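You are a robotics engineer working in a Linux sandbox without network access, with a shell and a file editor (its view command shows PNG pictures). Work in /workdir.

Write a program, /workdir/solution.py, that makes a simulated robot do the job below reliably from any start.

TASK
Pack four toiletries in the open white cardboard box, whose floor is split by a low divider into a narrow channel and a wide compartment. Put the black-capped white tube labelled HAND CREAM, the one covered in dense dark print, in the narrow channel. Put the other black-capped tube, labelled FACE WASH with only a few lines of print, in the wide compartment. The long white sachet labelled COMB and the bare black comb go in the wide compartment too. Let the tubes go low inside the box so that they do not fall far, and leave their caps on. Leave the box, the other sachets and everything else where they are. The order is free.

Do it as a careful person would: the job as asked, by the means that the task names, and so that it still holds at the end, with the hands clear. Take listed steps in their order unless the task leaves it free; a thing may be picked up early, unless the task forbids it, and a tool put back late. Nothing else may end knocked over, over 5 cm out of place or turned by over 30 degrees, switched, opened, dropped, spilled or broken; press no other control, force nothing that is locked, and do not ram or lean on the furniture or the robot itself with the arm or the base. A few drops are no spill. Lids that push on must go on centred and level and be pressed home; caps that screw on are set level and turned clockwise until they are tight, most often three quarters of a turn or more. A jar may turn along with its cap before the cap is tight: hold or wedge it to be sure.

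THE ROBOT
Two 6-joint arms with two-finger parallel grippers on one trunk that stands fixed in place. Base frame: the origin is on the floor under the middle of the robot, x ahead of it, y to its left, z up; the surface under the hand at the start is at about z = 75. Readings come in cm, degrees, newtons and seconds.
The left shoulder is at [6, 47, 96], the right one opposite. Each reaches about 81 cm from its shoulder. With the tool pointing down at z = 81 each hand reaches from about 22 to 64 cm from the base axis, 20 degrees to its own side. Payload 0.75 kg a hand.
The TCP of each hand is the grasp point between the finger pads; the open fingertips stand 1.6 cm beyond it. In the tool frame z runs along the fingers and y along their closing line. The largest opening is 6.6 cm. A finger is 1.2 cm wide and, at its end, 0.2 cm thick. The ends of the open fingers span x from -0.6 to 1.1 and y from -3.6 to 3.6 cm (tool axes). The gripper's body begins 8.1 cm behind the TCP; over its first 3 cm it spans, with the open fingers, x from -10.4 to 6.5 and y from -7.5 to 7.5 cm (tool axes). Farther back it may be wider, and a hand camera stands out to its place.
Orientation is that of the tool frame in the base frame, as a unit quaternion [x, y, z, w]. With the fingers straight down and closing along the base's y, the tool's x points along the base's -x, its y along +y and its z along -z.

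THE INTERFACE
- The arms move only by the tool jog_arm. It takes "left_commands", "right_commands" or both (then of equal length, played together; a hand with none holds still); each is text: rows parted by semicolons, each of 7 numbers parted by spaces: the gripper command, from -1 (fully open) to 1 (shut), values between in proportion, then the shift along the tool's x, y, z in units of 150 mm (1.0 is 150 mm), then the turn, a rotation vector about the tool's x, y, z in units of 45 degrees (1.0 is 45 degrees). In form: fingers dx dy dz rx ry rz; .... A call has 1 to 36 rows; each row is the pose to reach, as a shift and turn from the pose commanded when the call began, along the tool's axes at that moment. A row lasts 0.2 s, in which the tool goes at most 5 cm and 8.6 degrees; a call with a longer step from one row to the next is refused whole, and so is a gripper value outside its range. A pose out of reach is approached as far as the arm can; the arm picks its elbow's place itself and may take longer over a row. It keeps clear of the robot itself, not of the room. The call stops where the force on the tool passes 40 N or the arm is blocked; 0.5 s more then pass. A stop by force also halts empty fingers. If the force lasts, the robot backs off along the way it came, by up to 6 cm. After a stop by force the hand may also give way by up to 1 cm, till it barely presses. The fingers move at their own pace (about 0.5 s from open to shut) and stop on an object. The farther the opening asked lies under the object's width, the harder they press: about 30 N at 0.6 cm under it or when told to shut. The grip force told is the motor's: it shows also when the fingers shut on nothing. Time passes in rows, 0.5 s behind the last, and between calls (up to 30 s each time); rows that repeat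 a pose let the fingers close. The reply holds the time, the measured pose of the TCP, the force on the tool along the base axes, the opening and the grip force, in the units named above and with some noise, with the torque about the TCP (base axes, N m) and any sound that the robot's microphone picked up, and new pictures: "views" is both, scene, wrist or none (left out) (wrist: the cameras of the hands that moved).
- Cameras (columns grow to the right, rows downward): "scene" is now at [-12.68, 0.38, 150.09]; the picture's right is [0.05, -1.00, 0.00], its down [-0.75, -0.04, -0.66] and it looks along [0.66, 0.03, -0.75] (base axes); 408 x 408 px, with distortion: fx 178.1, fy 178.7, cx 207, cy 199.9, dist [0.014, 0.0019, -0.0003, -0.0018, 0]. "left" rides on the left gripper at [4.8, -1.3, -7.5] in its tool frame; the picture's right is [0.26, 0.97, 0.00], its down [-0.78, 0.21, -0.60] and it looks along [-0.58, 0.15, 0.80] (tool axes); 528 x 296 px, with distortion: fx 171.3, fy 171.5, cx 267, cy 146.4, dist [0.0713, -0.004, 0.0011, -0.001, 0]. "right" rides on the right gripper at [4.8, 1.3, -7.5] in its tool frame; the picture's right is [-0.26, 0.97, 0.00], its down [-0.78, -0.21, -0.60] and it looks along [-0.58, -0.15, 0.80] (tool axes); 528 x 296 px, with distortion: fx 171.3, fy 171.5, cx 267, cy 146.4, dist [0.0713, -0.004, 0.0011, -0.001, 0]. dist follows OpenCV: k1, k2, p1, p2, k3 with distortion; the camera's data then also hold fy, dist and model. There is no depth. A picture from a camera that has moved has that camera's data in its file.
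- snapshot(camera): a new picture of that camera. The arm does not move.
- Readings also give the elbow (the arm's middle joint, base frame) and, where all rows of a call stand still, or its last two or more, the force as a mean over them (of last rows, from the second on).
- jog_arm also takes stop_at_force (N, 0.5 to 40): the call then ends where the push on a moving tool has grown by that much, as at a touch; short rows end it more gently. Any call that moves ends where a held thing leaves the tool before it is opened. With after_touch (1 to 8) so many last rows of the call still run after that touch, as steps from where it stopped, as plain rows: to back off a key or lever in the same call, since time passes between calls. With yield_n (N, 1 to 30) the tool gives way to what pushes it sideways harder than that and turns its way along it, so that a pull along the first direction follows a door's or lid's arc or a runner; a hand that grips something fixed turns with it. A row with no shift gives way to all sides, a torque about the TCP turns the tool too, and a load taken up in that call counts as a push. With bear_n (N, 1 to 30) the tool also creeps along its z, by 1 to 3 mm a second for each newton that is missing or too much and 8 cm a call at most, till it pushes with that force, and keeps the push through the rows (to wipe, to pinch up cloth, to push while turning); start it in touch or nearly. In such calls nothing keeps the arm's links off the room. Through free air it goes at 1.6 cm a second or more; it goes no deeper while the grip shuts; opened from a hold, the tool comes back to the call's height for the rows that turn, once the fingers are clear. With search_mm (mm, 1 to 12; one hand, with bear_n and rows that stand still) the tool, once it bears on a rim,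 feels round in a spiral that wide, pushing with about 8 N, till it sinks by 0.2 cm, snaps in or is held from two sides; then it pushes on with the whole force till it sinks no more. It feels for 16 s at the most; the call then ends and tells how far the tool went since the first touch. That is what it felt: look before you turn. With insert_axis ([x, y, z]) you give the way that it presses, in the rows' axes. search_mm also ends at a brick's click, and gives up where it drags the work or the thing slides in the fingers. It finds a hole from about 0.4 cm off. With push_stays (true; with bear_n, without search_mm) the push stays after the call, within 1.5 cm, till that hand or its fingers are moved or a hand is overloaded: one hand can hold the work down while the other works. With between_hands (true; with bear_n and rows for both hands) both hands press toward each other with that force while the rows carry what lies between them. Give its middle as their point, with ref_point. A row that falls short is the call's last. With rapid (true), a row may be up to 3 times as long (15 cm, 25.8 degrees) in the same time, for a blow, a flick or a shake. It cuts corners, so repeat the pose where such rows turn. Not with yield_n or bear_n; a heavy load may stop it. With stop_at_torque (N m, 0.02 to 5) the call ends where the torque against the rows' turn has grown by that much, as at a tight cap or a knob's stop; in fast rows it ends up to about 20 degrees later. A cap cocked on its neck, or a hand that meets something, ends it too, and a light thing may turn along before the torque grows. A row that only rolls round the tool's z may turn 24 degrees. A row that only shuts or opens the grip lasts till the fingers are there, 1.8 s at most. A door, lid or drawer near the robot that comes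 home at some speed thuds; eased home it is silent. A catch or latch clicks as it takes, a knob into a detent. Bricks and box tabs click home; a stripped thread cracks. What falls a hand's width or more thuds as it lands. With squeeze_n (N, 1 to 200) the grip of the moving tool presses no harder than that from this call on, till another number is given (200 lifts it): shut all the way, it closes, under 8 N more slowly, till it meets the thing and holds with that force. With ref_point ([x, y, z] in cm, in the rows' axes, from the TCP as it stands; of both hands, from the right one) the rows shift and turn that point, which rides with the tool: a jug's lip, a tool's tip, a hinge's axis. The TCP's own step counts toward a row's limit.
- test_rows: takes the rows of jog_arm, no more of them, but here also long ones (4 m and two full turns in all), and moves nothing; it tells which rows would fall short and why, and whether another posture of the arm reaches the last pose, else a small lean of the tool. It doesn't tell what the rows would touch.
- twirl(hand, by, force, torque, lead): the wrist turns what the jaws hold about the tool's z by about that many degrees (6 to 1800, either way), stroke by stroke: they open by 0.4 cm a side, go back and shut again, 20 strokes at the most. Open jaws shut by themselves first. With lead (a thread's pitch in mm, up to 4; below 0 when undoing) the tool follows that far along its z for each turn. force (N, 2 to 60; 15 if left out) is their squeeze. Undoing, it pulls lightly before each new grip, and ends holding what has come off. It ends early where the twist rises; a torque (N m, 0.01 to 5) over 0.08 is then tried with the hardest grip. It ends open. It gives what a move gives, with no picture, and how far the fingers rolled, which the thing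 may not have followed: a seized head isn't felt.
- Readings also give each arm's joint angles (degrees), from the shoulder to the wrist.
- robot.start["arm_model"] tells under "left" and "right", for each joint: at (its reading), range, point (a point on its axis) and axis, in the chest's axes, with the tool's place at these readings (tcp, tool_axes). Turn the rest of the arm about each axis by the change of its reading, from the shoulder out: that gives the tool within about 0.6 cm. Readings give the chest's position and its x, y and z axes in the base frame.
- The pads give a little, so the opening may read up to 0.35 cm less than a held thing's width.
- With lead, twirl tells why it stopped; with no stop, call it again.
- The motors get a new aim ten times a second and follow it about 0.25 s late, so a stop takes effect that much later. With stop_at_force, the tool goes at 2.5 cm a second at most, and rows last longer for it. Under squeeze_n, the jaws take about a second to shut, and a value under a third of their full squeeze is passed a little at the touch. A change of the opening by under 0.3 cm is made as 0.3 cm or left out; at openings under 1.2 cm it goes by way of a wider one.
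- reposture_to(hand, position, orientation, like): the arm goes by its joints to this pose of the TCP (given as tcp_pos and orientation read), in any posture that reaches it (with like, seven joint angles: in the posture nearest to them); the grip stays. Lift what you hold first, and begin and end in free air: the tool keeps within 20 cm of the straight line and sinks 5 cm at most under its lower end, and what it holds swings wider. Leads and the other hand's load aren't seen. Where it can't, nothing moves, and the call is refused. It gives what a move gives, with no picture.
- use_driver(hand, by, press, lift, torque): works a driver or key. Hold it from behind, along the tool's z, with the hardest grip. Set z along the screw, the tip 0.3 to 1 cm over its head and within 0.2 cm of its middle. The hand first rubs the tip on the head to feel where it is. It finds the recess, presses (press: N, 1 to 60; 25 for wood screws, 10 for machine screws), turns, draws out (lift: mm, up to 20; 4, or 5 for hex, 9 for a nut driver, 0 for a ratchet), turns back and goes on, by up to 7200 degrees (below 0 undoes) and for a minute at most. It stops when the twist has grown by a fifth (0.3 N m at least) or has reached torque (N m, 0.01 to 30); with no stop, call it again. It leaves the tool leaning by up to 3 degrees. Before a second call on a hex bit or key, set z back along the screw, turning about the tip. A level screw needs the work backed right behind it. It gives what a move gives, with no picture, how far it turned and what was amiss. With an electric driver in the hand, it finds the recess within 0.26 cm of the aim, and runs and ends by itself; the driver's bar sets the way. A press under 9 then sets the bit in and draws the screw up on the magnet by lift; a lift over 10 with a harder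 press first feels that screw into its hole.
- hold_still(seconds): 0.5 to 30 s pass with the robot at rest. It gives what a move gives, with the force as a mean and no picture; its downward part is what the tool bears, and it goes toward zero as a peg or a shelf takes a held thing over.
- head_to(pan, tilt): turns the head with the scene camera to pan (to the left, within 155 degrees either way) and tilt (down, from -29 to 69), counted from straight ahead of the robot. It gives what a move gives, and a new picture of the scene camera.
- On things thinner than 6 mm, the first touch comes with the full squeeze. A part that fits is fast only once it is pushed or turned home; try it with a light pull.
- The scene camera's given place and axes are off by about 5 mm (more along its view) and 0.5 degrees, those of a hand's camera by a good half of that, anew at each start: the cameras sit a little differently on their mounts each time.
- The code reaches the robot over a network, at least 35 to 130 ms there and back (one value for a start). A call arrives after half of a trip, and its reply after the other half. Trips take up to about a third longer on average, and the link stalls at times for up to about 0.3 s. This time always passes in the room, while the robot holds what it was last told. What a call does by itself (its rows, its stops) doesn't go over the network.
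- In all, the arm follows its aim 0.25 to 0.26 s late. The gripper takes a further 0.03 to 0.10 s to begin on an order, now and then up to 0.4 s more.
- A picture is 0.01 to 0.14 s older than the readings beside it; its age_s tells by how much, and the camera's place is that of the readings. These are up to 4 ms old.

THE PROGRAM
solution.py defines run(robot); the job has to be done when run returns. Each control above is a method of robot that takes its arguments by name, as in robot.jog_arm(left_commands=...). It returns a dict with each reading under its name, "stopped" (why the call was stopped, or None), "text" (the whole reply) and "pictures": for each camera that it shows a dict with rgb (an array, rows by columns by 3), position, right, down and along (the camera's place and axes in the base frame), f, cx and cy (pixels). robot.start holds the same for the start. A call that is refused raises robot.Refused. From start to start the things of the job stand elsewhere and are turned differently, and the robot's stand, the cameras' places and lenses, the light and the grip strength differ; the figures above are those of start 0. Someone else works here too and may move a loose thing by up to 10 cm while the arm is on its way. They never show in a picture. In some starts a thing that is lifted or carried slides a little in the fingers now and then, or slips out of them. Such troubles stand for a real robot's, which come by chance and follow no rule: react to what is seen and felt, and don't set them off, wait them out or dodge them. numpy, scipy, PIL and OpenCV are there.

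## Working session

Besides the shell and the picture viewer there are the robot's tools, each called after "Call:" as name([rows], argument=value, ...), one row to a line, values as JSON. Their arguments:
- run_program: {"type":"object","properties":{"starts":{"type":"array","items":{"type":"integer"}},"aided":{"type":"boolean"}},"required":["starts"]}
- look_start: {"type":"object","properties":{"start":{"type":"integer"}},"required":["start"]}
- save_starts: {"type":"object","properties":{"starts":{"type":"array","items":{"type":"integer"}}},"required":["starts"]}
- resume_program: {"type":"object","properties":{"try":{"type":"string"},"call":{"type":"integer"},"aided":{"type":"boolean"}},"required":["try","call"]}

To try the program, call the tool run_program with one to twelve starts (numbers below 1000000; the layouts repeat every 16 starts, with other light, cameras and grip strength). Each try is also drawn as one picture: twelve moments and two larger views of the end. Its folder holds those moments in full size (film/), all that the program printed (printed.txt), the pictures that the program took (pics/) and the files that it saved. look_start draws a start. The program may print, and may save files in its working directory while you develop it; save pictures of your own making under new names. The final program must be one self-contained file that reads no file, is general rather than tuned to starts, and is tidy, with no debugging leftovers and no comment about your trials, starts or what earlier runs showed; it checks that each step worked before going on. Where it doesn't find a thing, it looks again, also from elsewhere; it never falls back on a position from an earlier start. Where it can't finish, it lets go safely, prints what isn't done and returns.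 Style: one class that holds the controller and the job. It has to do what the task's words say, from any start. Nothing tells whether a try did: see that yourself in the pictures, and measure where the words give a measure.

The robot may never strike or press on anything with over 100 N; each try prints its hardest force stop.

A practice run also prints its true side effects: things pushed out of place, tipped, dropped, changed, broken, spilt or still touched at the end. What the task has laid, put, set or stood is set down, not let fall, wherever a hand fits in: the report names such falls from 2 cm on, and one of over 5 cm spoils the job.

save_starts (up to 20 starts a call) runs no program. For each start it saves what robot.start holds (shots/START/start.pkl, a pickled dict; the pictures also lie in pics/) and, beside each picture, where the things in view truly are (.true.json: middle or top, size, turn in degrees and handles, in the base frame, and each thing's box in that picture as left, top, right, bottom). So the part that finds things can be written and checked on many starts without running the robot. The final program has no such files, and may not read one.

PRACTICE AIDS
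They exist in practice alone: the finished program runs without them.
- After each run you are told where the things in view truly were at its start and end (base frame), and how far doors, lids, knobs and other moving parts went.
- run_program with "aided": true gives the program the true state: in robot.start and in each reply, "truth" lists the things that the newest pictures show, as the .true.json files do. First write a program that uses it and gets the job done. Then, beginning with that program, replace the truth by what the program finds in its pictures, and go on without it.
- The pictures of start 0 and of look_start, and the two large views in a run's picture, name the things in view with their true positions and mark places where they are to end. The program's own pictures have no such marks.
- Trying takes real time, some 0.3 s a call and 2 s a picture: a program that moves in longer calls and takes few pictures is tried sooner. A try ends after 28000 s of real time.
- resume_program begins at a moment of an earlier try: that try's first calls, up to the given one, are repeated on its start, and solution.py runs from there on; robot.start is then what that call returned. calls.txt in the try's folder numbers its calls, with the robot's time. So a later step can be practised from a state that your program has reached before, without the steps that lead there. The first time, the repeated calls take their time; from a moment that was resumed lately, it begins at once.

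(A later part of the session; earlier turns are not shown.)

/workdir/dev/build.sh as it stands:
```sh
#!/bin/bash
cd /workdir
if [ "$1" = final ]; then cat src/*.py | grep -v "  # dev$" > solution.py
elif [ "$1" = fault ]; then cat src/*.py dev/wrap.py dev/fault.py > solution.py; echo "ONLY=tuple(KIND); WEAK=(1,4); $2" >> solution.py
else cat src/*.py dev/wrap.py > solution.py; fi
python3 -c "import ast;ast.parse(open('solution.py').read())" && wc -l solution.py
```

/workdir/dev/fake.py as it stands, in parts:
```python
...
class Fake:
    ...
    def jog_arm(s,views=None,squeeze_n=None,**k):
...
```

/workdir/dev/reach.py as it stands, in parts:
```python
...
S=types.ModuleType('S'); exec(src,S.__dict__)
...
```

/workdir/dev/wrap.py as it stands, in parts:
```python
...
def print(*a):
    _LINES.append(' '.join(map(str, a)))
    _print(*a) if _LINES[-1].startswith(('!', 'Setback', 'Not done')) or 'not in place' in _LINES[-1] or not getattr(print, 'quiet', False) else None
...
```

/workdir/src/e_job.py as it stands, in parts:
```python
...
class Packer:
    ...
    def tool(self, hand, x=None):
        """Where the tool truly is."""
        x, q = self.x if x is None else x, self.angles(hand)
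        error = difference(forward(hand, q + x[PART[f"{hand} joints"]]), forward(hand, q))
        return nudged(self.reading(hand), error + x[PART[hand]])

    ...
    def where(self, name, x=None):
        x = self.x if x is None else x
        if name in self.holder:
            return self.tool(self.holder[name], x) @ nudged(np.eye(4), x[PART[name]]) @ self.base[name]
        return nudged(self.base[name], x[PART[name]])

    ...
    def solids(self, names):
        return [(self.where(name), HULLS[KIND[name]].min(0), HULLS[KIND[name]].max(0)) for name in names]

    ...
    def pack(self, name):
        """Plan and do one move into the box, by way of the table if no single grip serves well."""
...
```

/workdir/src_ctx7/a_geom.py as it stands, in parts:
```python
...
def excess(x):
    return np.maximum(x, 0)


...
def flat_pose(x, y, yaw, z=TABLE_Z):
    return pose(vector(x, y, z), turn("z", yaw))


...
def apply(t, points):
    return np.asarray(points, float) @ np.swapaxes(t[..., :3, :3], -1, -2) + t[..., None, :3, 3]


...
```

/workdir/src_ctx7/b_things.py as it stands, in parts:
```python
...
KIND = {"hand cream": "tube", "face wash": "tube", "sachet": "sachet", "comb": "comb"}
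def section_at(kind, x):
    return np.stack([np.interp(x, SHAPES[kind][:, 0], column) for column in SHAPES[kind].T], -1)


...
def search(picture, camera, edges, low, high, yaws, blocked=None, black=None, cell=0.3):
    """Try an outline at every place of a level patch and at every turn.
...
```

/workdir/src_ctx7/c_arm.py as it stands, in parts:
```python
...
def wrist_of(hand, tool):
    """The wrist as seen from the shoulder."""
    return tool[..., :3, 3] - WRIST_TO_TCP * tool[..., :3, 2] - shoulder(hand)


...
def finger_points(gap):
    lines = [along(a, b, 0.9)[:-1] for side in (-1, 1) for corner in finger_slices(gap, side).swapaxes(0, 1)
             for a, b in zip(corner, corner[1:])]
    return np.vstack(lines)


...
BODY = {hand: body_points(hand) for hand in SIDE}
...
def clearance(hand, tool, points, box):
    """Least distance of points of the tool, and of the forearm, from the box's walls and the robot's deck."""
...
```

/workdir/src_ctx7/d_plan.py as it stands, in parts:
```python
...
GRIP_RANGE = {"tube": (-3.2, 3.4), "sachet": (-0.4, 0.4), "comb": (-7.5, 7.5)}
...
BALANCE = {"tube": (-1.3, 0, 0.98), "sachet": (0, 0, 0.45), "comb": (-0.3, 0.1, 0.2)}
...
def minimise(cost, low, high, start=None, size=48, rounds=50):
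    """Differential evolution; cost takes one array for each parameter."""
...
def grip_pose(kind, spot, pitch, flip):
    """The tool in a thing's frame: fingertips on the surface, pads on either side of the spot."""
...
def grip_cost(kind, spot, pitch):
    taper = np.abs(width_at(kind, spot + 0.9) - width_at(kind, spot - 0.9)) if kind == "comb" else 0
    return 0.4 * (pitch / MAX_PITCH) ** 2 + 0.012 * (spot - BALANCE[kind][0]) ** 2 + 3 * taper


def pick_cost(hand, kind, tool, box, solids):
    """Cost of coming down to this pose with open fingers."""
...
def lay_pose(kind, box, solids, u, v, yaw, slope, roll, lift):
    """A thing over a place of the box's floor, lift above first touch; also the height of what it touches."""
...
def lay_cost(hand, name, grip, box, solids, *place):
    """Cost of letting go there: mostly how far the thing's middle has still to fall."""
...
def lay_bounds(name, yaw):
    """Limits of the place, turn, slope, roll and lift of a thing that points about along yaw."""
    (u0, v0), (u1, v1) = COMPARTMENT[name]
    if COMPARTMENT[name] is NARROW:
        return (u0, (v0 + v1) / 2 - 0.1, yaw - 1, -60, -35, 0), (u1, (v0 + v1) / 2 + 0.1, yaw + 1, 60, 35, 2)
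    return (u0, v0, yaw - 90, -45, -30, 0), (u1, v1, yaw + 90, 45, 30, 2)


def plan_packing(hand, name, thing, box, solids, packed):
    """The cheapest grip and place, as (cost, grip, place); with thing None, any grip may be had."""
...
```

```bash
cd /workdir && python3 - <<'E'
import glob,re,sys,numpy as np
sys.path.insert(0,'dev')
from reach import S
out={}
for f in sorted(glob.glob('runs/0[23]2*/notes.txt')):
    st=int(re.search(r'start(\d+)',f).group(1)); L=open(f).read().split('\n'); row=[]
    for name in S.KIND:
        l=[l for l in L if l.startswith(name+' cost')][-1]
        v=np.array(re.findall(r'-?\d+\.?\d*',l),float); kind=S.KIND[name]
        T=S.lay_pose(kind,S.flat_pose(0,0,0),[],*v[1:])[0]
        mid=S.apply(T,[S.BALANCE[kind],(0,0,S.section_at(kind,0)[2])])[:,2]-75.3-np.array([S.BALANCE[kind][2],S.section_at(kind,0)[2]])
        row.append('%s c%.1f sl%4.0f ro%4.0f li%.1f fall %.1f/%.1f'%(name[:4],v[0],v[4],v[5],v[6],*mid))
    out[(st%16,st)]=row
for k in sorted(out): print('%2d'%k[0],' | '.join(out[k]))
E
```

```text
 0 hand c2.4 sl -22 ro  21 li0.0 fall 1.6/2.1 | face c0.7 sl -14 ro -29 li0.0 fall 1.0/1.4 | sach c1.0 sl   1 ro   8 li0.1 fall 0.3/0.3 | comb c1.2 sl   1 ro -13 li0.0 fall 0.2/0.2
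 0 hand c2.4 sl -22 ro  20 li0.0 fall 1.6/2.1 | face c1.0 sl -11 ro -19 li0.0 fall 0.8/1.0 | sach c0.9 sl   2 ro   5 li0.0 fall 0.2/0.2 | comb c1.8 sl  -3 ro  30 li0.0 fall 0.7/0.7
 1 hand c2.3 sl -22 ro  20 li0.0 fall 1.6/2.1 | face c0.3 sl  -8 ro -12 li0.0 fall 0.5/0.7 | sach c0.5 sl   0 ro  -0 li0.1 fall 0.0/0.0 | comb c1.6 sl  -4 ro  22 li0.0 fall 0.7/0.7
 2 hand c2.3 sl -22 ro  21 li0.0 fall 1.6/2.1 | face c0.3 sl  -8 ro -14 li0.0 fall 0.5/0.7 | sach c0.9 sl   1 ro   5 li0.1 fall 0.2/0.2 | comb c1.2 sl  -2 ro  -2 li0.1 fall 0.5/0.5
 2 hand c2.3 sl -22 ro  21 li0.0 fall 1.6/2.1 | face c0.3 sl  -5 ro -13 li0.0 fall 0.3/0.4 | sach c0.7 sl   0 ro   0 li0.1 fall 0.0/0.0 | comb c1.0 sl  -2 ro -11 li0.0 fall 0.4/0.4
 3 hand c6.8 sl -52 ro  17 li0.0 fall 3.3/4.4 | face c1.5 sl -19 ro -30 li0.0 fall 1.4/1.9 | sach c2.6 sl  -1 ro  30 li0.1 fall 1.1/1.1 | comb c3.3 sl  -9 ro  30 li0.0 fall 1.6/1.6
 3 hand c7.6 sl -59 ro   4 li0.0 fall 3.5/4.7 | face c1.4 sl -19 ro -30 li0.0 fall 1.4/1.9 | sach c2.6 sl   0 ro  27 li0.2 fall 1.0/1.0 | comb c3.2 sl  -9 ro  30 li0.1 fall 1.7/1.7
 4 hand c2.3 sl -22 ro  20 li0.0 fall 1.6/2.1 | face c-0.2 sl  -4 ro   2 li0.0 fall 0.1/0.1 | sach c0.3 sl   0 ro   0 li0.1 fall 0.0/0.0 | comb c1.1 sl  -4 ro  25 li0.0 fall 0.7/0.7
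 5 hand c3.0 sl -22 ro  19 li0.0 fall 1.6/2.1 | face c0.9 sl -15 ro -29 li0.0 fall 1.1/1.5 | sach c1.7 sl   2 ro  20 li0.0 fall 0.8/0.8 | comb c1.7 sl  -1 ro -15 li0.0 fall 0.3/0.4
 5 hand c3.0 sl -22 ro  19 li0.0 fall 1.6/2.1 | face c1.0 sl -17 ro -30 li0.0 fall 1.3/1.7 | sach c1.8 sl   3 ro  18 li0.0 fall 0.8/0.8 | comb c2.1 sl  -6 ro -15 li0.3 fall 1.4/1.4
 6 hand c2.9 sl -24 ro  33 li0.0 fall 1.8/2.3 | face c0.1 sl  -5 ro  15 li0.0 fall 0.3/0.4 | sach c0.5 sl   1 ro   0 li0.0 fall -0.0/-0.0 | comb c1.1 sl  -3 ro -20 li0.0 fall 0.7/0.7
 6 hand c2.9 sl -24 ro  35 li0.0 fall 1.8/2.4 | face c-0.3 sl  -2 ro   0 li0.0 fall -0.0/0.0 | sach c0.3 sl   0 ro  -0 li0.1 fall 0.0/0.0 | comb c1.1 sl  -4 ro -19 li0.0 fall 0.7/0.8
 7 hand c2.3 sl -22 ro  21 li0.0 fall 1.6/2.1 | face c0.3 sl  -7 ro -11 li0.0 fall 0.4/0.6 | sach c0.8 sl  -1 ro   3 li0.0 fall 0.1/0.1 | comb c1.7 sl  -4 ro  29 li0.0 fall 0.8/0.7
 8 hand c2.3 sl -22 ro  20 li0.0 fall 1.6/2.1 | face c-0.0 sl  -6 ro -14 li0.0 fall 0.3/0.4 | sach c0.2 sl   0 ro   0 li0.1 fall 0.0/0.0 | comb c1.0 sl  -3 ro  -7 li0.0 fall 0.4/0.5
 9 hand c2.9 sl -22 ro  19 li0.0 fall 1.6/2.1 | face c0.2 sl  -2 ro  -0 li0.0 fall -0.1/-0.0 | sach c0.7 sl  -1 ro   1 li0.0 fall 0.0/0.0 | comb c1.4 sl  -4 ro  29 li0.0 fall 0.9/0.8
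 9 hand c2.9 sl -22 ro  20 li0.0 fall 1.6/2.1 | face c0.2 sl  -2 ro   5 li0.0 fall 0.0/0.1 | sach c0.5 sl   1 ro   0 li0.0 fall -0.0/-0.0 | comb c1.5 sl  -5 ro  27 li0.0 fall 0.9/0.9
 9 hand c2.9 sl -22 ro  19 li0.0 fall 1.6/2.1 | face c0.0 sl  -2 ro  -6 li0.0 fall -0.0/0.0 | sach c0.5 sl  -0 ro   0 li0.0 fall -0.0/-0.0 | comb c1.4 sl  -4 ro  27 li0.0 fall 0.8/0.8
10 hand c3.1 sl -22 ro  19 li0.0 fall 1.6/2.1 | face c0.2 sl  -3 ro  -0 li0.0 fall -0.0/0.0 | sach c0.7 sl   1 ro  -1 li0.0 fall 0.0/0.0 | comb c1.8 sl  -4 ro  30 li0.0 fall 0.8/0.8
11 hand c2.3 sl -22 ro  20 li0.0 fall 1.6/2.1 | face c-0.1 sl  -1 ro   0 li0.0 fall -0.1/-0.1 | sach c0.3 sl  -1 ro   0 li0.0 fall 0.0/0.0 | comb c0.9 sl  -3 ro -18 li0.0 fall 0.6/0.6
12 hand c2.5 sl -22 ro  20 li0.0 fall 1.6/2.1 | face c0.9 sl -16 ro -25 li0.0 fall 1.2/1.6 | sach c1.2 sl  -1 ro   7 li0.1 fall 0.3/0.3 | comb c1.5 sl  -4 ro  -2 li0.0 fall 0.5/0.6
13 hand c2.3 sl -22 ro  20 li0.0 fall 1.6/2.1 | face c-0.2 sl  -3 ro   0 li0.0 fall -0.0/0.1 | sach c0.3 sl  -1 ro   0 li0.0 fall 0.0/0.0 | comb c0.8 sl  -3 ro -17 li0.0 fall 0.5/0.6
14 hand c2.3 sl -22 ro  20 li0.0 fall 1.6/2.1 | face c0.3 sl  -9 ro -13 li0.0 fall 0.6/0.8 | sach c0.5 sl   1 ro   0 li0.0 fall 0.0/0.0 | comb c1.0 sl  -2 ro -12 li0.0 fall 0.4/0.4
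15 hand c2.3 sl -22 ro  20 li0.0 fall 1.6/2.1 | face c-0.3 sl  -3 ro  -1 li0.0 fall 0.0/0.1 | sach c0.2 sl  -0 ro   0 li0.1 fall 0.0/0.0 | comb c0.9 sl  -2 ro  -1 li0.0 fall 0.4/0.4
15 hand c2.3 sl -22 ro  20 li0.0 fall 1.6/2.1 | face c-0.2 sl  -5 ro  -6 li0.0 fall 0.2/0.3 | sach c0.5 sl  -0 ro   0 li0.1 fall 0.0/0.0 | comb c1.0 sl  -0 ro  -0 li0.0 fall 0.0/0.0
```

```bash
cd /workdir && grep -n -E "cost|settle|down|gap" runs/032_start115/notes.txt | cut -c1-170 | head -16;  grep -n -E "cost|settle|down|gap" runs/032_start115/notes.txt | cut -c1-170 | tail -8; sed -n 20,40p runs/032_start115/calls.txt | cut -c1-150
```

```text
18:  [14] settle 1 calls, goal [35.6 15.  80.6] miss [ 0.17 -0.25  0.12 -0.31 -0.33 -0.13] F [3.5, -3.6, 5.8] gap 5.4 0.1
20:  [16] settle 1 calls, goal [35.7 15.  78.1] miss [-0.04 -0.01  0.09 -0.22  0.17  0.43] F [2.8, -4.7, 5.1] gap 5.4 0.0
21:down [-0.09  0.05 -0.08 -0.23 -0.05  0.18]
22:gap 3.1 3.6199358128401804 [-0.02  0.21 -0.11 -0.11 -0.06 -0.28]
24:hand cream cost 6.85 [ -0.4  10.    0.3 -52.2  17.    0. ]
26:hand cream cost 6.82 [ -0.4  10.    0.5 -51.7  16.8   0. ]
27:  [23] settle 0 calls, goal [60.9 10.8 98.8] miss [-0.4   0.13  1.53  0.16 -0.14 -0.12] F [-4.2, 2.9, 1.7] gap 3.1 25.1
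29:hand cream cost 6.82 [ -0.4  10.    0.5 -51.9  16.9   0. ]
30:  [26] settle 1 calls, goal [62.2  9.4 85.4] miss [-0.13  0.04 -0.04  0.09  0.16 -0.06] F [-19.7, 21.3, 3.9] gap 3.1 24.7
31:down [-0.04  0.24 -0.13  0.29  0.11 -0.25]
43:  [42] settle 1 calls, goal [37.  -7.1 80.8] miss [ 0.1  -0.04 -0.02  0.04 -0.07 -0.06] F [3.0, 2.2, 6.2] gap 3.59 0.0
45:  [44] settle 1 calls, goal [37.  -7.2 78.3] miss [-0.04  0.07  0.09 -0.1   0.06 -0.29] F [3.2, 4.1, 4.7] gap 3.59 0.1
46:down [ 0.4   0.22  0.47  0.83 -0.61 -0.62]
47:gap 0.19 5.44 [ 0.19  0.45  0.4   0.83 -0.82 -0.34]
48:sachet cost 2.64 [-0.4 -1.6  0.  -0.4 30.   0.1]
50:sachet cost 2.64 [-0.4 -1.6  0.  -0.4 30.   0.1]
92:down [-0.05 -0.06 -0.03  0.01 -0.19 -0.09]
93:gap 3.13 3.6263414634146343 [-0.04 -0.07 -0.04 -0.1  -0.19  0.04]
95:face wash cost 1.5 [ -2.3   1.4  -1.9 -19.  -29.6   0. ]
97:face wash cost 1.52 [ -2.3   1.4  -1.8 -18.9 -29.6   0. ]
98:  [100] settle 1 calls, goal [60.7  3.1 94.9] miss [-0.28 -0.09  1.37 -0.19 -0.27  0.25] F [-21.0, 16.7, -2.3] gap 3.08 26.9
100:face wash cost 1.52 [ -2.3   1.4  -1.8 -19.  -29.6   0. ]
101:  [103] settle 1 calls, goal [61.9  2.2 81.4] miss [ 0.07 -0.09  0.01 -0.06 -0.03 -0.03] F [-24.3, 17.2, 5.8] gap 3.08 26.7
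102:down [ 0.07 -0.2   0.29 -0.53 -0.41 -0.19]
20 42.6 s jog_arm
21 43.4 s jog_arm
22 48.3 s jog_arm
23 49.1 s jog_arm
24 51.5 s jog_arm
25 52.4 s jog_arm
26 54.5 s jog_arm
27 55.9 s jog_arm
28 58.0 s jog_arm
29 60.2 s jog_arm
30 61.0 s jog_arm
31 64.2 s jog_arm
32 65.0 s jog_arm
33 68.9 s jog_arm
34 69.7 s jog_arm
35 77.8 s jog_arm
36 81.4 s jog_arm
37 82.2 s jog_arm
38 84.9 s jog_arm
39 85.7 s jog_arm
40 89.0 s jog_arm
```

```bash
cd /workdir && cat > solution.py <<'E'
def run(robot):
    print(robot.start['left_tcp_pos'], robot.start['left_finger_gap'])
    robot.jog_arm(left_commands='-0.3 0 0 0 0 0 0;-0.3 0 0 0 0 0 0;-0.3 0 0 0 0 0 0')
    robot.hold_still(seconds=2)
E
```

```text
(no output)
```

Call:
resume_program(try="032_start115", call=102)

```text
start 115: the program ran to its end; ended at 215 s after 2 calls; force stops 0; side effects: none; picture: runs/034_start115/film.png
truly, at the start (base frame, cm): hand cream tube middle [32.0, 15.0, 75.9], turned -90.0 degrees; face wash tube middle [42.0, 4.1, 75.9], turned -92.0 degrees; comb sachet middle [37.0, -7.0, 75.5], turned 0.0 degrees; comb middle [44.4, -28.0, 75.2], turned -113.0 degrees; tube cap middle [26.8, 15.0, 76.3], turned -90.0 degrees; tube cap middle [47.2, 3.9, 76.3], turned -92.0 degrees
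truly, at the end (base frame, cm): hand cream tube middle [63.0, 10.1, 76.3], turned -96.0 degrees; narrow box compartment top [61.7, 9.8, 75.3], turned -93.0 degrees; face wash tube middle [58.5, 2.0, 76.4], turned 90.0 degrees; comb sachet middle [61.1, -2.4, 75.7]; comb middle [60.7, -0.3, 76.2], turned -85.0 degrees; white box middle [61.3, -0.1, 82.5], turned -93.0 degrees; thick USB cable middle [72.0, 21.6, 75.9]; bluish dental kit sachet middle [87.2, -1.2, 78.9], turned -38.0 degrees; plain dental kit sachet middle [93.2, 8.4, 77.3], turned -66.0 degrees; face towel pack middle [94.5, -7.7, 78.3], turned -1.0 degrees; long USB cable middle [94.6, -7.2, 77.3]; long crested dental kit sachet middle [94.5, 14.7, 78.0], turned -60.0 degrees; battery pack middle [101.8, 0.7, 78.2], turned -80.0 degrees
[61.55, 2.34, 86.82] 3.08
```

Call:
resume_program(try="032_start115", call=26)

```text
start 115: the program ran to its end; ended at 59 s after 2 calls; force stops 0; side effects: none; picture: runs/035_start115/film.png
truly, at the start (base frame, cm): hand cream tube middle [32.0, 15.0, 75.9], turned -90.0 degrees; face wash tube middle [42.0, 4.1, 75.9], turned -92.0 degrees; comb sachet middle [37.0, -7.0, 75.5], turned 0.0 degrees; comb middle [44.4, -28.0, 75.2], turned -113.0 degrees; tube cap middle [26.8, 15.0, 76.3], turned -90.0 degrees; tube cap middle [47.2, 3.9, 76.3], turned -92.0 degrees
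truly, at the end (base frame, cm): hand cream tube middle [62.7, 10.0, 76.3], turned -94.0 degrees; face wash tube middle [42.0, 4.1, 75.9], turned -92.0 degrees; comb sachet middle [37.0, -7.0, 75.5], turned 0.0 degrees; comb middle [44.4, -28.0, 75.2], turned -113.0 degrees; tube cap middle [57.6, 10.3, 76.7], turned -94.0 degrees; white box middle [61.2, 0.0, 82.5], turned -93.0 degrees; tube cap middle [47.2, 3.9, 76.3], turned -92.0 degrees; thick USB cable middle [72.0, 21.6, 75.9]; battery charger middle [84.3, 16.9, 76.5], turned 178.0 degrees; battery charger cord middle [82.1, 25.2, 76.1]; bluish dental kit sachet middle [87.2, -1.2, 78.9], turned -38.0 degrees; long crested dental kit sachet middle [94.5, 14.7, 78.0], turned -60.0 degrees; face towel pack middle [94.5, -7.7, 78.3], turned -1.0 degrees; long USB cable middle [94.6, -7.2, 77.3]; battery pack middle [101.8, 0.7, 78.2], turned -80.0 degrees; battery charging lead middle [102.0, -4.8, 76.1]
[62.13, 9.93, 85.22] 3.1
```

```bash
cd /workdir && dev/build.sh final && cat > /tmp/l3.py <<'E'
import sys,numpy as np
sys.path.insert(0,'/workdir/dev')
from reach import S
np.set_printoptions(suppress=True,linewidth=200)
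def show(box,tag):
    for hand in ('left',):
        c,g,p=S.plan_packing(hand,'hand cream',None,box,[],[])
        T=S.lay_pose('tube',box,[],*p)[0]; tool=T@S.grip_pose('tube',*g)
        body=np.vstack([S.finger_points(4.2)[::2],S.BODY[hand]])
        print(tag,hand,'cost %.1f'%c,np.round(g,1),np.round(p,1),'fall %.2f'%(S.apply(T,[(0,0,.9)])[0,2]-76.3),'reach %.1f'%np.linalg.norm(S.wrist_of(hand,tool)),'room %.1f'%S.clearance(hand,tool,body,box),np.round(tool[:3,3],1),np.round(tool[:3,2],2))
m=S.minimise
S.minimise=lambda c,l,h,start=None,size=48,rounds=50:m(c,l,h,start,150,120)
box=S.flat_pose(61.3,0,-2.7)
show(box,'base')
S.GRIP_RANGE['tube']=(-3.2,4.2); show(box,'tail4.2')
S.GRIP_RANGE['tube']=(-5.3,4.2); show(box,'cap too')
S.MAX_PITCH=50; show(box,'pitch50')
lb=S.lay_bounds
def lb2(n,y):
    l,h=map(np.array,lb(n,y)); l[2]-=dy; h[2]+=dy; l[1]-=dv; h[1]+=dv; l[4]=-60; h[4]=60; return l,h
S.lay_bounds=lb2
dy=dv=0; show(box,'roll60')
dy=10;dv=1; show(box,'yaw10')
E
python3 /tmp/l3.py
```

```text
1577 solution.py
base left cost 8.0 [  3.4 -30.5   0. ] [ -1.3  10.1  -0.9 -58.3   4.3   0. ] fall 4.54 reach 59.8 room 0.6 [61.4 10.  84.8] [ 0.47  0.03 -0.88]
tail4.2 left cost 7.4 [  4.2 -24.    0. ] [ -2.   10.1   1.  -52.9   3.4   0. ] fall 4.27 reach 59.7 room 0.6 [61.5 10.1 84.9] [ 0.48  0.04 -0.87]
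cap too left cost 7.4 [  4.2 -24.    0. ] [ -2.   10.1   1.  -52.9   3.4   0. ] fall 4.27 reach 59.7 room 0.6 [61.5 10.1 84.9] [ 0.48  0.04 -0.87]
pitch50 left cost 7.4 [  4.2 -24.    0. ] [ -2.   10.1   1.  -52.9   3.4   0. ] fall 4.27 reach 59.7 room 0.6 [61.5 10.1 84.9] [ 0.48  0.04 -0.87]
roll60 left cost 7.4 [  4.2 -24.    0. ] [ -2.   10.1   1.  -52.9   3.4   0. ] fall 4.27 reach 59.7 room 0.6 [61.5 10.1 84.9] [ 0.48  0.04 -0.87]
yaw10 left cost 6.6 [  4.2 -46.8   0. ] [ -3.    9.9 181.5 -36.1  -4.5   0.4] fall 3.52 reach 59.6 room 0.7 [55.2 10.  83.3] [ 0.19  0.05 -0.98]
```

```bash
cd /workdir && cat > /tmp/l3.py <<'E'
import sys,numpy as np
sys.path.insert(0,'/workdir/dev')
from reach import S
np.set_printoptions(suppress=True,linewidth=200)
def show(box,thing,last,mp,hand='left'):
    for flip in (0,1):
      for yaw in (0,180):
        def cost(spot,pitch,*place):
            grip=S.grip_pose('tube',spot,pitch,flip)
            return S.grip_cost('tube',spot,pitch)+S.lay_cost(hand,'hand cream',grip,box,[],*place)
        l,h=map(list,S.lay_bounds('hand cream',yaw)); l[0],h[0],h[3]=-6,6,0
        c,b=S.minimise(cost,(2,-mp,*l),(last,mp,*h),None,120,150); g=(*b[:2],flip); p=b[2:]
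        T=S.lay_pose('tube',box,[],*p)[0]; tool=T@S.grip_pose('tube',*g)
        body=np.vstack([S.finger_points(4.2)[::2],S.BODY[hand]])
        print(last,mp,'cost %.1f'%c,'pick %.1f'%S.pick_cost(hand,'tube',thing@S.grip_pose('tube',*g),box,[]),'body z %.1f'%S.apply(S.grip_pose('tube',*g),S.BODY[hand])[:,2].min(),np.round(g,1),np.round(p,1),'fall %.2f'%(S.apply(T,[(0,0,.9)])[0,2]-76.3),'reach %.1f'%np.linalg.norm(S.wrist_of(hand,tool)),'room %.1f'%S.clearance(hand,tool,body,box),np.round(tool[:3,3],1),np.round(tool[:3,2],2))
box=S.flat_pose(61.3,0,-2.7); thing=S.flat_pose(32,15,0)
show(box,thing,3.4,42); show(box,thing,3.9,42); show(box,thing,3.9,48)
E
python3 /tmp/l3.py
```

```text
3.4 42 cost 8.0 pick 41.6 body z 4.8 [  3.4 -30.3   0. ] [ -1.3  10.1  -1.  -58.1   4.4   0. ] fall 4.53 reach 59.9 room 0.6 [61.4 10.  84.8] [ 0.47  0.04 -0.88]
3.4 42 cost 7.6 pick 67.1 body z 1.8 [  3.4 -42.    0. ] [ -4.   10.1 181.  -33.6  -5.4   0.9] fall 3.82 reach 60.0 room 0.6 [54.9 10.2 83. ] [ 0.15  0.07 -0.99]
3.4 42 cost 8.3 pick 17.2 body z 3.1 [ 3.4 40.6  1. ] [ -3.6   9.9  -0.1 -60.    2.4   0. ] fall 4.61 reach 59.7 room 0.6 [58.6 10.  84.8] [ 0.33  0.02 -0.94]
3.4 42 cost 11.1 pick 25.3 body z 2.8 [ 3.4 42.   1. ] [ -4.7   9.9 181.  -35.2  -1.7   1.7] fall 4.76 reach 60.0 room 0.5 [54.8 10.2 84.1] [ 0.12  0.02 -0.99]
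3.9 42 cost 7.6 pick 40.6 body z 5.8 [  3.9 -26.4   0. ] [ -1.7  10.1   1.  -55.5   3.3   0. ] fall 4.40 reach 59.6 room 0.6 [61.5 10.1 84.9] [ 0.49  0.04 -0.87]
3.9 42 cost 7.0 pick 79.4 body z 1.8 [  3.9 -42.    0. ] [ -3.5  10.1 181.  -33.7  -5.2   0.6] fall 3.53 reach 60.0 room 0.6 [54.9 10.2 83. ] [ 0.15  0.06 -0.99]
3.9 42 cost 8.1 pick 7.5 body z 3.6 [ 3.9 37.5  1. ] [ -3.5   9.9   1.  -58.2   1.9   0. ] fall 4.52 reach 59.8 room 0.6 [59.1 10.  85.1] [ 0.35  0.02 -0.94]
3.9 42 cost 10.3 pick 28.5 body z 2.8 [ 3.9 42.   1. ] [ -4.3   9.9 181.  -35.1  -1.7   1.4] fall 4.48 reach 60.0 room 0.5 [54.8 10.1 84.1] [ 0.12  0.02 -0.99]
3.9 48 cost 7.6 pick 40.6 body z 5.8 [  3.9 -26.5   0. ] [ -1.7  10.1   1.  -55.5   3.3   0. ] fall 4.40 reach 59.6 room 0.6 [61.5 10.1 84.9] [ 0.49  0.04 -0.87]
3.9 48 cost 6.3 pick 85.5 body z 0.2 [  3.9 -48.    0. ] [ -3.4  10.1 181.  -37.8  -6.9   0. ] fall 3.29 reach 59.8 room 0.6 [55.1 10.2 83. ] [ 0.18  0.07 -0.98]
3.9 48 cost 8.1 pick 7.5 body z 3.6 [ 3.9 37.5  1. ] [ -3.5   9.9   1.  -58.2   1.8   0. ] fall 4.52 reach 59.8 room 0.6 [59.1 10.  85.1] [ 0.35  0.02 -0.94]
3.9 48 cost 9.4 pick 59.1 body z 1.8 [ 3.9 48.   1. ] [ -4.7   9.9 181.  -41.6  -1.5   0.4] fall 3.97 reach 60.0 room 0.5 [54.7 10.2 84. ] [ 0.11  0.01 -0.99]
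```

```bash
cd /workdir && cat > dev/stands.py <<'E'
import sys,numpy as np
sys.path.insert(0,'/workdir/dev')
from reach import S,Stub
np.set_printoptions(suppress=True,linewidth=200)
class St(Stub):
    def pick(s,h,n,g): s.acts.append(h[0]); s.g=g
    def put_down(s,*a): pass
    def lay(s,h,n,p,c):
        k=S.KIND[n]; box=s.where('box'); T,pile=S.lay_pose(k,box,s.solids(s.packed),*p)
        flat=S.lay_pose(k,box,s.solids(s.packed),*p[:3],0,0,0)[0]; m=[(0,0,S.section_at(k,0)[2])]
        s.acts.append(' c%.1f f%.1f'%(c,S.apply(T,m)[0,2]-S.apply(flat,m)[0,2])+(' g%.1f,%.0f y%.0f s%.0f r%.0f l%.1f'%(*s.g[:2],*p[2:]) if n=='hand cream' else '')); s.base[n]=flat
ST=[(x,y) for x in (56.2,61.3,66.2,71.2) for y in (-15,-10,-5,0,5,10,15,20) if x<70 or y>5]
if len(sys.argv)>2: ST=eval(sys.argv[2])
for bx,by in ST[int(sys.argv[1])::2]:
    P={'box':S.flat_pose(bx,by,-2.7),'hand cream':S.flat_pose(bx-29.2,by+15,0),'sachet':S.flat_pose(bx-24.2,by-7,90),
       'comb':S.flat_pose(bx-18,by-27,bx*by),'face wash':S.flat_pose(bx-19.2,by+4.1,178)}
    s=St(P); row=[]
    for n in S.COMPARTMENT:
        s.acts=[]
        try: s.pack(n); s.packed.append(n); row.append(n[:4]+' '+''.join(s.acts))
        except S.Setback: row.append(n[:4]+' FAIL')
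    print('%.1f %3d'%(bx,by),' | '.join(row),flush=True)
E
export OMP_NUM_THREADS=1 OPENBLAS_NUM_THREADS=1; (python3 dev/stands.py 0 > /tmp/r1.txt & python3 dev/stands.py 1 > /tmp/r2.txt; wait); sort -k1,1n -k2,2n /tmp/r[12].txt
```

```text
56.2 -15 hand r c2.6 f2.3 g3.4,5 y1 s-22 r21 l0.0 | sach r c0.5 f0.1 | comb r c0.5 f0.0 | face r c0.2 f-0.1
56.2 -10 hand r c2.6 f2.3 g3.4,12 y1 s-22 r21 l0.0 | sach r c0.5 f0.1 | comb r c0.6 f0.3 | face r c0.2 f0.1
56.2  -5 hand lr c3.2 f2.5 g3.4,7 y-1 s-24 r35 l0.0 | sach r c0.5 f0.1 | comb r c1.0 f0.4 | face r c0.3 f0.3
56.2   0 hand l c3.3 f2.2 g3.4,13 y1 s-22 r19 l0.0 | sach r c0.9 f0.2 | comb r c1.6 f0.8 | face r c0.6 f0.0
56.2   5 hand l c2.6 f2.2 g3.4,12 y1 s-22 r21 l0.0 | sach l c1.0 f0.3 | comb r c2.4 f0.3 | face l c0.7 f-0.3
56.2  10 hand l c2.6 f2.2 g3.4,4 y1 s-22 r20 l0.0 | sach l c0.6 f0.1 | comb rl c1.0 f0.2 | face l c0.3 f-0.2
56.2  15 hand l c2.6 f2.2 g3.4,-5 y1 s-22 r21 l0.0 | sach l c0.5 f0.1 | comb l c1.4 f0.4 | face l c0.1 f-0.2
56.2  20 hand l c2.6 f2.3 g3.4,4 y1 s-22 r21 l0.0 | sach l c0.5 f0.1 | comb rl c1.0 f0.1 | face l c-0.0 f-0.2
61.3 -15 hand r c2.7 f2.3 g3.3,12 y1 s-22 r23 l0.0 | sach r c0.5 f0.1 | comb r c0.8 f0.3 | face r c0.3 f-0.1
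61.3 -10 hand r c3.8 f2.5 g3.2,10 y-0 s-24 r30 l0.0 | sach r c0.6 f0.1 | comb r c1.1 f0.4 | face r c0.5 f0.0
61.3  -5 hand lr c8.3 f4.9 g3.4,-9 y-0 s-60 r35 l0.0 | sach r c1.0 f0.2 | comb r c1.9 f0.4 | face r c0.6 f-0.3
61.3   0 hand l c7.2 f4.6 g3.4,-0 y0 s-53 r17 l0.0 | sach r c2.7 f1.2 | comb r c3.4 f1.1 | face l c1.9 f1.1
61.3   5 hand l c3.4 f2.2 g3.4,14 y1 s-22 r19 l0.0 | sach l c1.9 f0.9 | comb rl c2.2 f0.9 | face l c1.4 f0.8
61.3  10 hand l c2.6 f2.2 g3.4,12 y1 s-22 r21 l0.0 | sach l c1.1 f0.3 | comb rl c1.3 f0.2 | face l c0.7 f-0.1
61.3  15 hand l c2.6 f2.2 g3.4,6 y1 s-22 r21 l0.0 | sach l c0.6 f0.1 | comb rl c1.1 f0.1 | face l c0.3 f-0.2
61.3  20 hand l c2.6 f2.3 g3.4,-2 y1 s-22 r21 l0.0 | sach l c0.5 f0.1 | comb l c1.3 f0.3 | face l c-0.0 f-0.1
66.2 -15 hand r c4.6 f3.0 g3.4,7 y-1 s-29 r34 l0.0 | sach r c0.8 f0.1 | comb r c1.4 f0.6 | face r c0.6 f-0.0
66.2 -10 hand lr c10.8 f5.8 g3.4,-6 y0 s-60 r35 l0.9 | sach r c1.4 f0.3 | comb r c2.2 f0.4 | face r c1.0 f-0.1
66.2  -5 hand FAIL | sach r c5.0 f2.2 | comb r c4.5 f1.4 | face r c3.3 f1.1
66.2   0 hand FAIL | sach FAIL | comb r c12.4 f5.0 | face lr c7.8 f4.8
66.2   5 hand l c7.5 f4.7 g3.4,-2 y-0 s-56 r17 l0.0 | sach l c9.7 f4.2 | comb rl c5.2 f2.5 | face l c3.6 f1.9
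66.2  10 hand l c3.9 f2.4 g3.2,13 y0 s-24 r18 l0.0 | sach l c2.7 f1.1 | comb rl c2.7 f0.8 | face l c2.0 f0.7
66.2  15 hand l c2.9 f2.2 g3.4,12 y1 s-22 r20 l0.0 | sach l c1.6 f0.5 | comb rl c1.8 f0.4 | face l c1.3 f0.1
66.2  20 hand l c2.6 f2.2 g3.4,10 y1 s-22 r21 l0.0 | sach l c0.8 f0.1 | comb rl c1.3 f0.3 | face l c0.5 f-0.2
71.2  10 hand l c12.9 f6.6 g3.4,-2 y0 s-60 r16 l1.7 | sach FAIL | comb rl c10.2 f4.8 | face ll c7.0 f4.4
71.2  15 hand l c5.9 f3.8 g3.3,6 y0 s-40 r18 l0.0 | sach l c9.8 f4.5 | comb rl c5.7 f2.7 | face l c4.1 f2.3
71.2  20 hand l c3.7 f2.2 g3.4,14 y-0 s-22 r19 l0.0 | sach l c4.6 f2.1 | comb rl c3.4 f1.6 | face l c1.9 f0.9
```

```bash
cd /workdir && cat > /tmp/l3.py <<'E'
import sys,numpy as np
sys.path.insert(0,'/workdir/dev')
from reach import S
np.set_printoptions(suppress=True,linewidth=200)
def show(box,hand,last=3.6,mp=42):
    res=[]
    for flip in (0,1):
      for yaw in (0,180):
       for u in ((-8,-2.5),(-2.5,8)):
        def cost(spot,pitch,*place):
            grip=S.grip_pose('tube',spot,pitch,flip)
            f=S.apply(S.lay_pose('tube',box,[],*place)[0],[(0,0,.9)])[...,0,2]-76.3
            return S.grip_cost('tube',spot,pitch)+S.lay_cost(hand,'hand cream',grip,box,[],*place)+2*S.excess(f-3.5)
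        l,h=map(list,S.lay_bounds('hand cream',yaw)); l[0],h[0],h[3]=*u,0
        c,b=S.minimise(cost,(2,-mp,*l),(last,mp,*h),None,80,100); g=(*b[:2],flip); p=b[2:]
        T=S.lay_pose('tube',box,[],*p)[0]; tool=T@S.grip_pose('tube',*g)
        body=np.vstack([S.finger_points(4.2)[::2],S.BODY[hand]])
        res.append((c,np.round(g,1),np.round(p,1),'fall %.2f'%(S.apply(T,[(0,0,.9)])[0,2]-76.3),'reach %.1f'%np.linalg.norm(S.wrist_of(hand,tool)),'room %.1f'%S.clearance(hand,tool,body,box),np.round(tool[:3,3],1),np.round(tool[:3,2],2)))
    for r in sorted(res,key=lambda r:r[0])[:3]: print(box[:2,3],hand,'%.1f'%r[0],*r[1:],flush=True)
for x,y,h in [(61.3,0,'left'),(61.3,-5,'left'),(61.3,-5,'right'),(66.2,5,'left'),(66.2,-10,'right'),(71.2,10,'left')][int(sys.argv[1])::2]: show(S.flat_pose(x,y,-2.7),h)
E
export OMP_NUM_THREADS=1 OPENBLAS_NUM_THREADS=1; (python3 /tmp/l3.py 0 > /tmp/r1.txt & python3 /tmp/l3.py 1 > /tmp/r2.txt; wait); cat /tmp/r[12].txt
```

```text
[61.3  0. ] left 7.8 [  3.6 -42.    0. ] [ -3.8  10.1 181.  -33.6  -5.3   0.8] fall 3.71 reach 60.0 room 0.6 [54.9 10.2 83. ] [ 0.15  0.06 -0.99]
[61.3  0. ] left 9.3 [  3.6 -30.4   0. ] [ -3.2   9.9  -0.7 -52.9   2.7   0. ] fall 4.26 reach 60.0 room 0.6 [60.1  9.9 84.5] [ 0.38  0.02 -0.92]
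[61.3  0. ] left 9.3 [ 3.1 -1.7  0. ] [ -0.1   9.9  -0.5 -53.6  16.9   0. ] fall 4.38 reach 59.1 room 0.6 [62.4  9.4 83.8] [ 0.77  0.25 -0.59]
[61.3 -5. ] right 9.9 [ 3.6 -3.3  0. ] [ -0.8  10.    0.7 -53.7  35.    0. ] fall 4.42 reach 59.0 room 0.6 [62.2  4.  84.2] [ 0.64  0.55 -0.53]
[61.3 -5. ] right 18.4 [3.6 4.1 0. ] [ -2.5   9.9   1.  -38.9  35.    0. ] fall 3.50 reach 59.2 room -0.2 [61.3  4.  82.7] [ 0.59  0.55 -0.59]
[61.3 -5. ] right 46.1 [ 3.6 38.8  1. ] [  2.2   9.9 181.   -5.7 -35.    2. ] fall 2.46 reach 60.0 room -1.3 [59.9  3.9 79.9] [ 0.57  0.43 -0.7 ]
[ 66.2 -10. ] right 13.6 [ 3.6 -6.4  0. ] [ -0.5   9.9   1.  -60.   35.    0.5] fall 5.25 reach 59.1 room 0.6 [67.  -1.  85.3] [ 0.67  0.55 -0.5 ]
[ 66.2 -10. ] right 23.9 [3.6 4.5 0. ] [ -2.5   9.9   1.  -41.9  35.    0. ] fall 3.71 reach 59.1 room -0.5 [66.1 -1.  83. ] [ 0.62  0.55 -0.56]
[ 66.2 -10. ] right 51.5 [ 3.6 42.   1. ] [  2.1   9.9 181.   -6.4 -35.    2. ] fall 2.53 reach 60.0 room -1.5 [64.7 -1.1 80. ] [ 0.61  0.41 -0.68]
[61.3 -5. ] left 19.2 [  3.6 -18.2   0. ] [ -0.3   9.9  -1.  -60.    1.3   1.3] fall 5.86 reach 60.0 room 0.4 [62.1  4.9 86.2] [ 0.67 -0.02 -0.75]
[61.3 -5. ] left 20.1 [  3.6 -29.1   0. ] [ -2.7   9.9   1.  -60.   -3.3   0.1] fall 4.68 reach 60.0 room -0.1 [59.9  5.1 85.1] [ 0.51 -0.07 -0.86]
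[61.3 -5. ] left 20.4 [  3.6 -42.    0. ] [ -3.7  10.1 179.1 -27.2   1.3   2. ] fall 4.36 reach 60.0 room -0.1 [54.6  5.5 83.2] [ 0.25 -0.03 -0.97]
[66.2  5. ] left 8.8 [3.6 1.4 0. ] [ -0.5   9.9  -0.1 -52.   16.8   0. ] fall 4.28 reach 59.2 room 0.6 [67.3 14.4 84. ] [ 0.78  0.25 -0.57]
[66.2  5. ] left 10.3 [  3.6 -42.    0. ] [ -3.3  10.  181.  -29.9  -4.    1.6] fall 4.23 reach 60.0 room 0.6 [60.  15.2 83.3] [ 0.21  0.05 -0.98]
[66.2  5. ] left 11.4 [  3.6 -32.9   0. ] [ -2.5   9.9   1.  -59.5   1.2   0. ] fall 4.58 reach 60.0 room 0.5 [65.1 15.  85.1] [ 0.45  0.   -0.89]
[71.2 10. ] left 14.2 [ 3.6 -4.5  0. ] [ -0.2   9.9   0.5 -60.   14.5   0. ] fall 4.66 reach 59.2 room 0.3 [72.  19.5 84.7] [ 0.81  0.22 -0.55]
[71.2 10. ] left 18.2 [  3.6 -42.    0. ] [ -3.5  10.1 179.3 -27.   -0.5   2. ] fall 4.33 reach 60.0 room 0.0 [64.7 20.5 83.2] [ 0.26 -0.01 -0.97]
[71.2 10. ] left 18.8 [  3.6 -28.    0. ] [ -2.5  10.    0.9 -59.7  -1.3   0.5] fall 5.08 reach 60.0 room 0.1 [70.1 20.1 85.5] [ 0.52 -0.04 -0.85]
```

```bash
cd /workdir && for r in 014 018 021 022 032; do echo -n "$r: "; for d in runs/${r}_*; do echo -n "$(grep -c head_to $d/calls.txt) "; done; echo; done; python3 - <<'E'
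import glob,re,numpy as np
# largest shift of each thing between its first close fit and its last fit before the grip
for r in ('018','021','022','032'):
    worst=[]
    for f in sorted(glob.glob(f'runs/{r}_*/notes.txt')):
        first={}; w=0
        for l in open(f):
            m=re.search(r'fit (left|right) (.*) sup (\S+) n \d+ at \[(.*?)\]',l)
            if m and m.group(2)!='box' and float(m.group(3))>.6 and 'hand [' not in l and first.get(m.group(2),0) is not None:
                p=np.array(m.group(4).split(),float); cur=m.group(2); w=max(w,np.linalg.norm(p-first.setdefault(cur,p)))
            if l.startswith('gap'): first[cur]=None
        worst.append(round(float(w),1))
    print(r,worst)
E
grep -h cpu runs/032*/notes.txt | sed 's/.*cpu//' | tr '\n' ' '; grep -h "^slide" runs/0[23]2*/notes.txt | head
```

```text
014: 1 1 1 1 1 1 
018: 1 1 1 1 1 1 
021: 1 2 2 2 2 2 1 1 1 1 1 2 
022: 2 2 2 1 2 1 2 2 2 1 1 2 
032: 2 1 1 1 1 1 1 5 1 1 1 1 
018 [15.0, 14.7, 15.1, 14.9, 15.1, 15.0]
021 [15.0, 14.9, 15.0, 14.9, 15.0, 14.9, 15.0, 14.9, 14.8, 14.6, 14.9, 15.1]
022 [14.7, 14.8, 15.0, 15.1, 14.9, 15.0, 14.9, 14.8, 14.7, 14.8, 14.9, 14.9]
032 [15.2, 14.9, 15.0, 14.9, 15.0, 14.8, 14.7, 15.0, 14.9, 14.9, 14.9, 15.0]
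 37  33  32  35  33  30  29  63  33  33  26  36 
```

```bash
cd /workdir && python3 - <<'E'
import glob,re,numpy as np
for r in ('018','021','022','032'):
    worst=[]
    for f in sorted(glob.glob(f'runs/{r}_*/notes.txt')):
        box=None; done=set(); w=[]; first={}
        for l in open(f):
            m=re.search(r'fit (left|right|scene) (.*) sup (\S+) n \d+ at \[(.*?)\]',l)
            if m and float(m.group(3))>.6:
                p=np.array(m.group(4).split(),float)[:2]
                if m.group(2)=='box': box=p
                elif 'hand [' not in l: cur,at=m.group(2),p; first.setdefault(cur,p)
            if l.startswith('gap') and cur not in done:
                done.add(cur); off={'hand cream':(-29.2,15),'sachet':(-24.2,-7),'face wash':(-19.2,4.1)}.get(cur)
                w.append(np.linalg.norm(at-(box+off if off else first[cur])))
        worst.append(round(float(max(w)),1))
    print(r,worst)
E
```

```text
018 [0.6, 0.5, 0.3, 0.5, 0.3, 0.5]
021 [0.6, 0.4, 0.3, 0.6, 0.3, 0.4, 0.5, 0.6, 0.4, 0.7, 0.6, 0.5]
022 [0.4, 0.4, 0.4, 0.6, 0.6, 0.6, 0.7, 0.5, 0.3, 0.7, 0.3, 0.3]
032 [0.8, 0.2, 0.3, 0.3, 0.8, 0.5, 0.6, 0.2, 1.2, 0.9, 0.4, 0.4]
```

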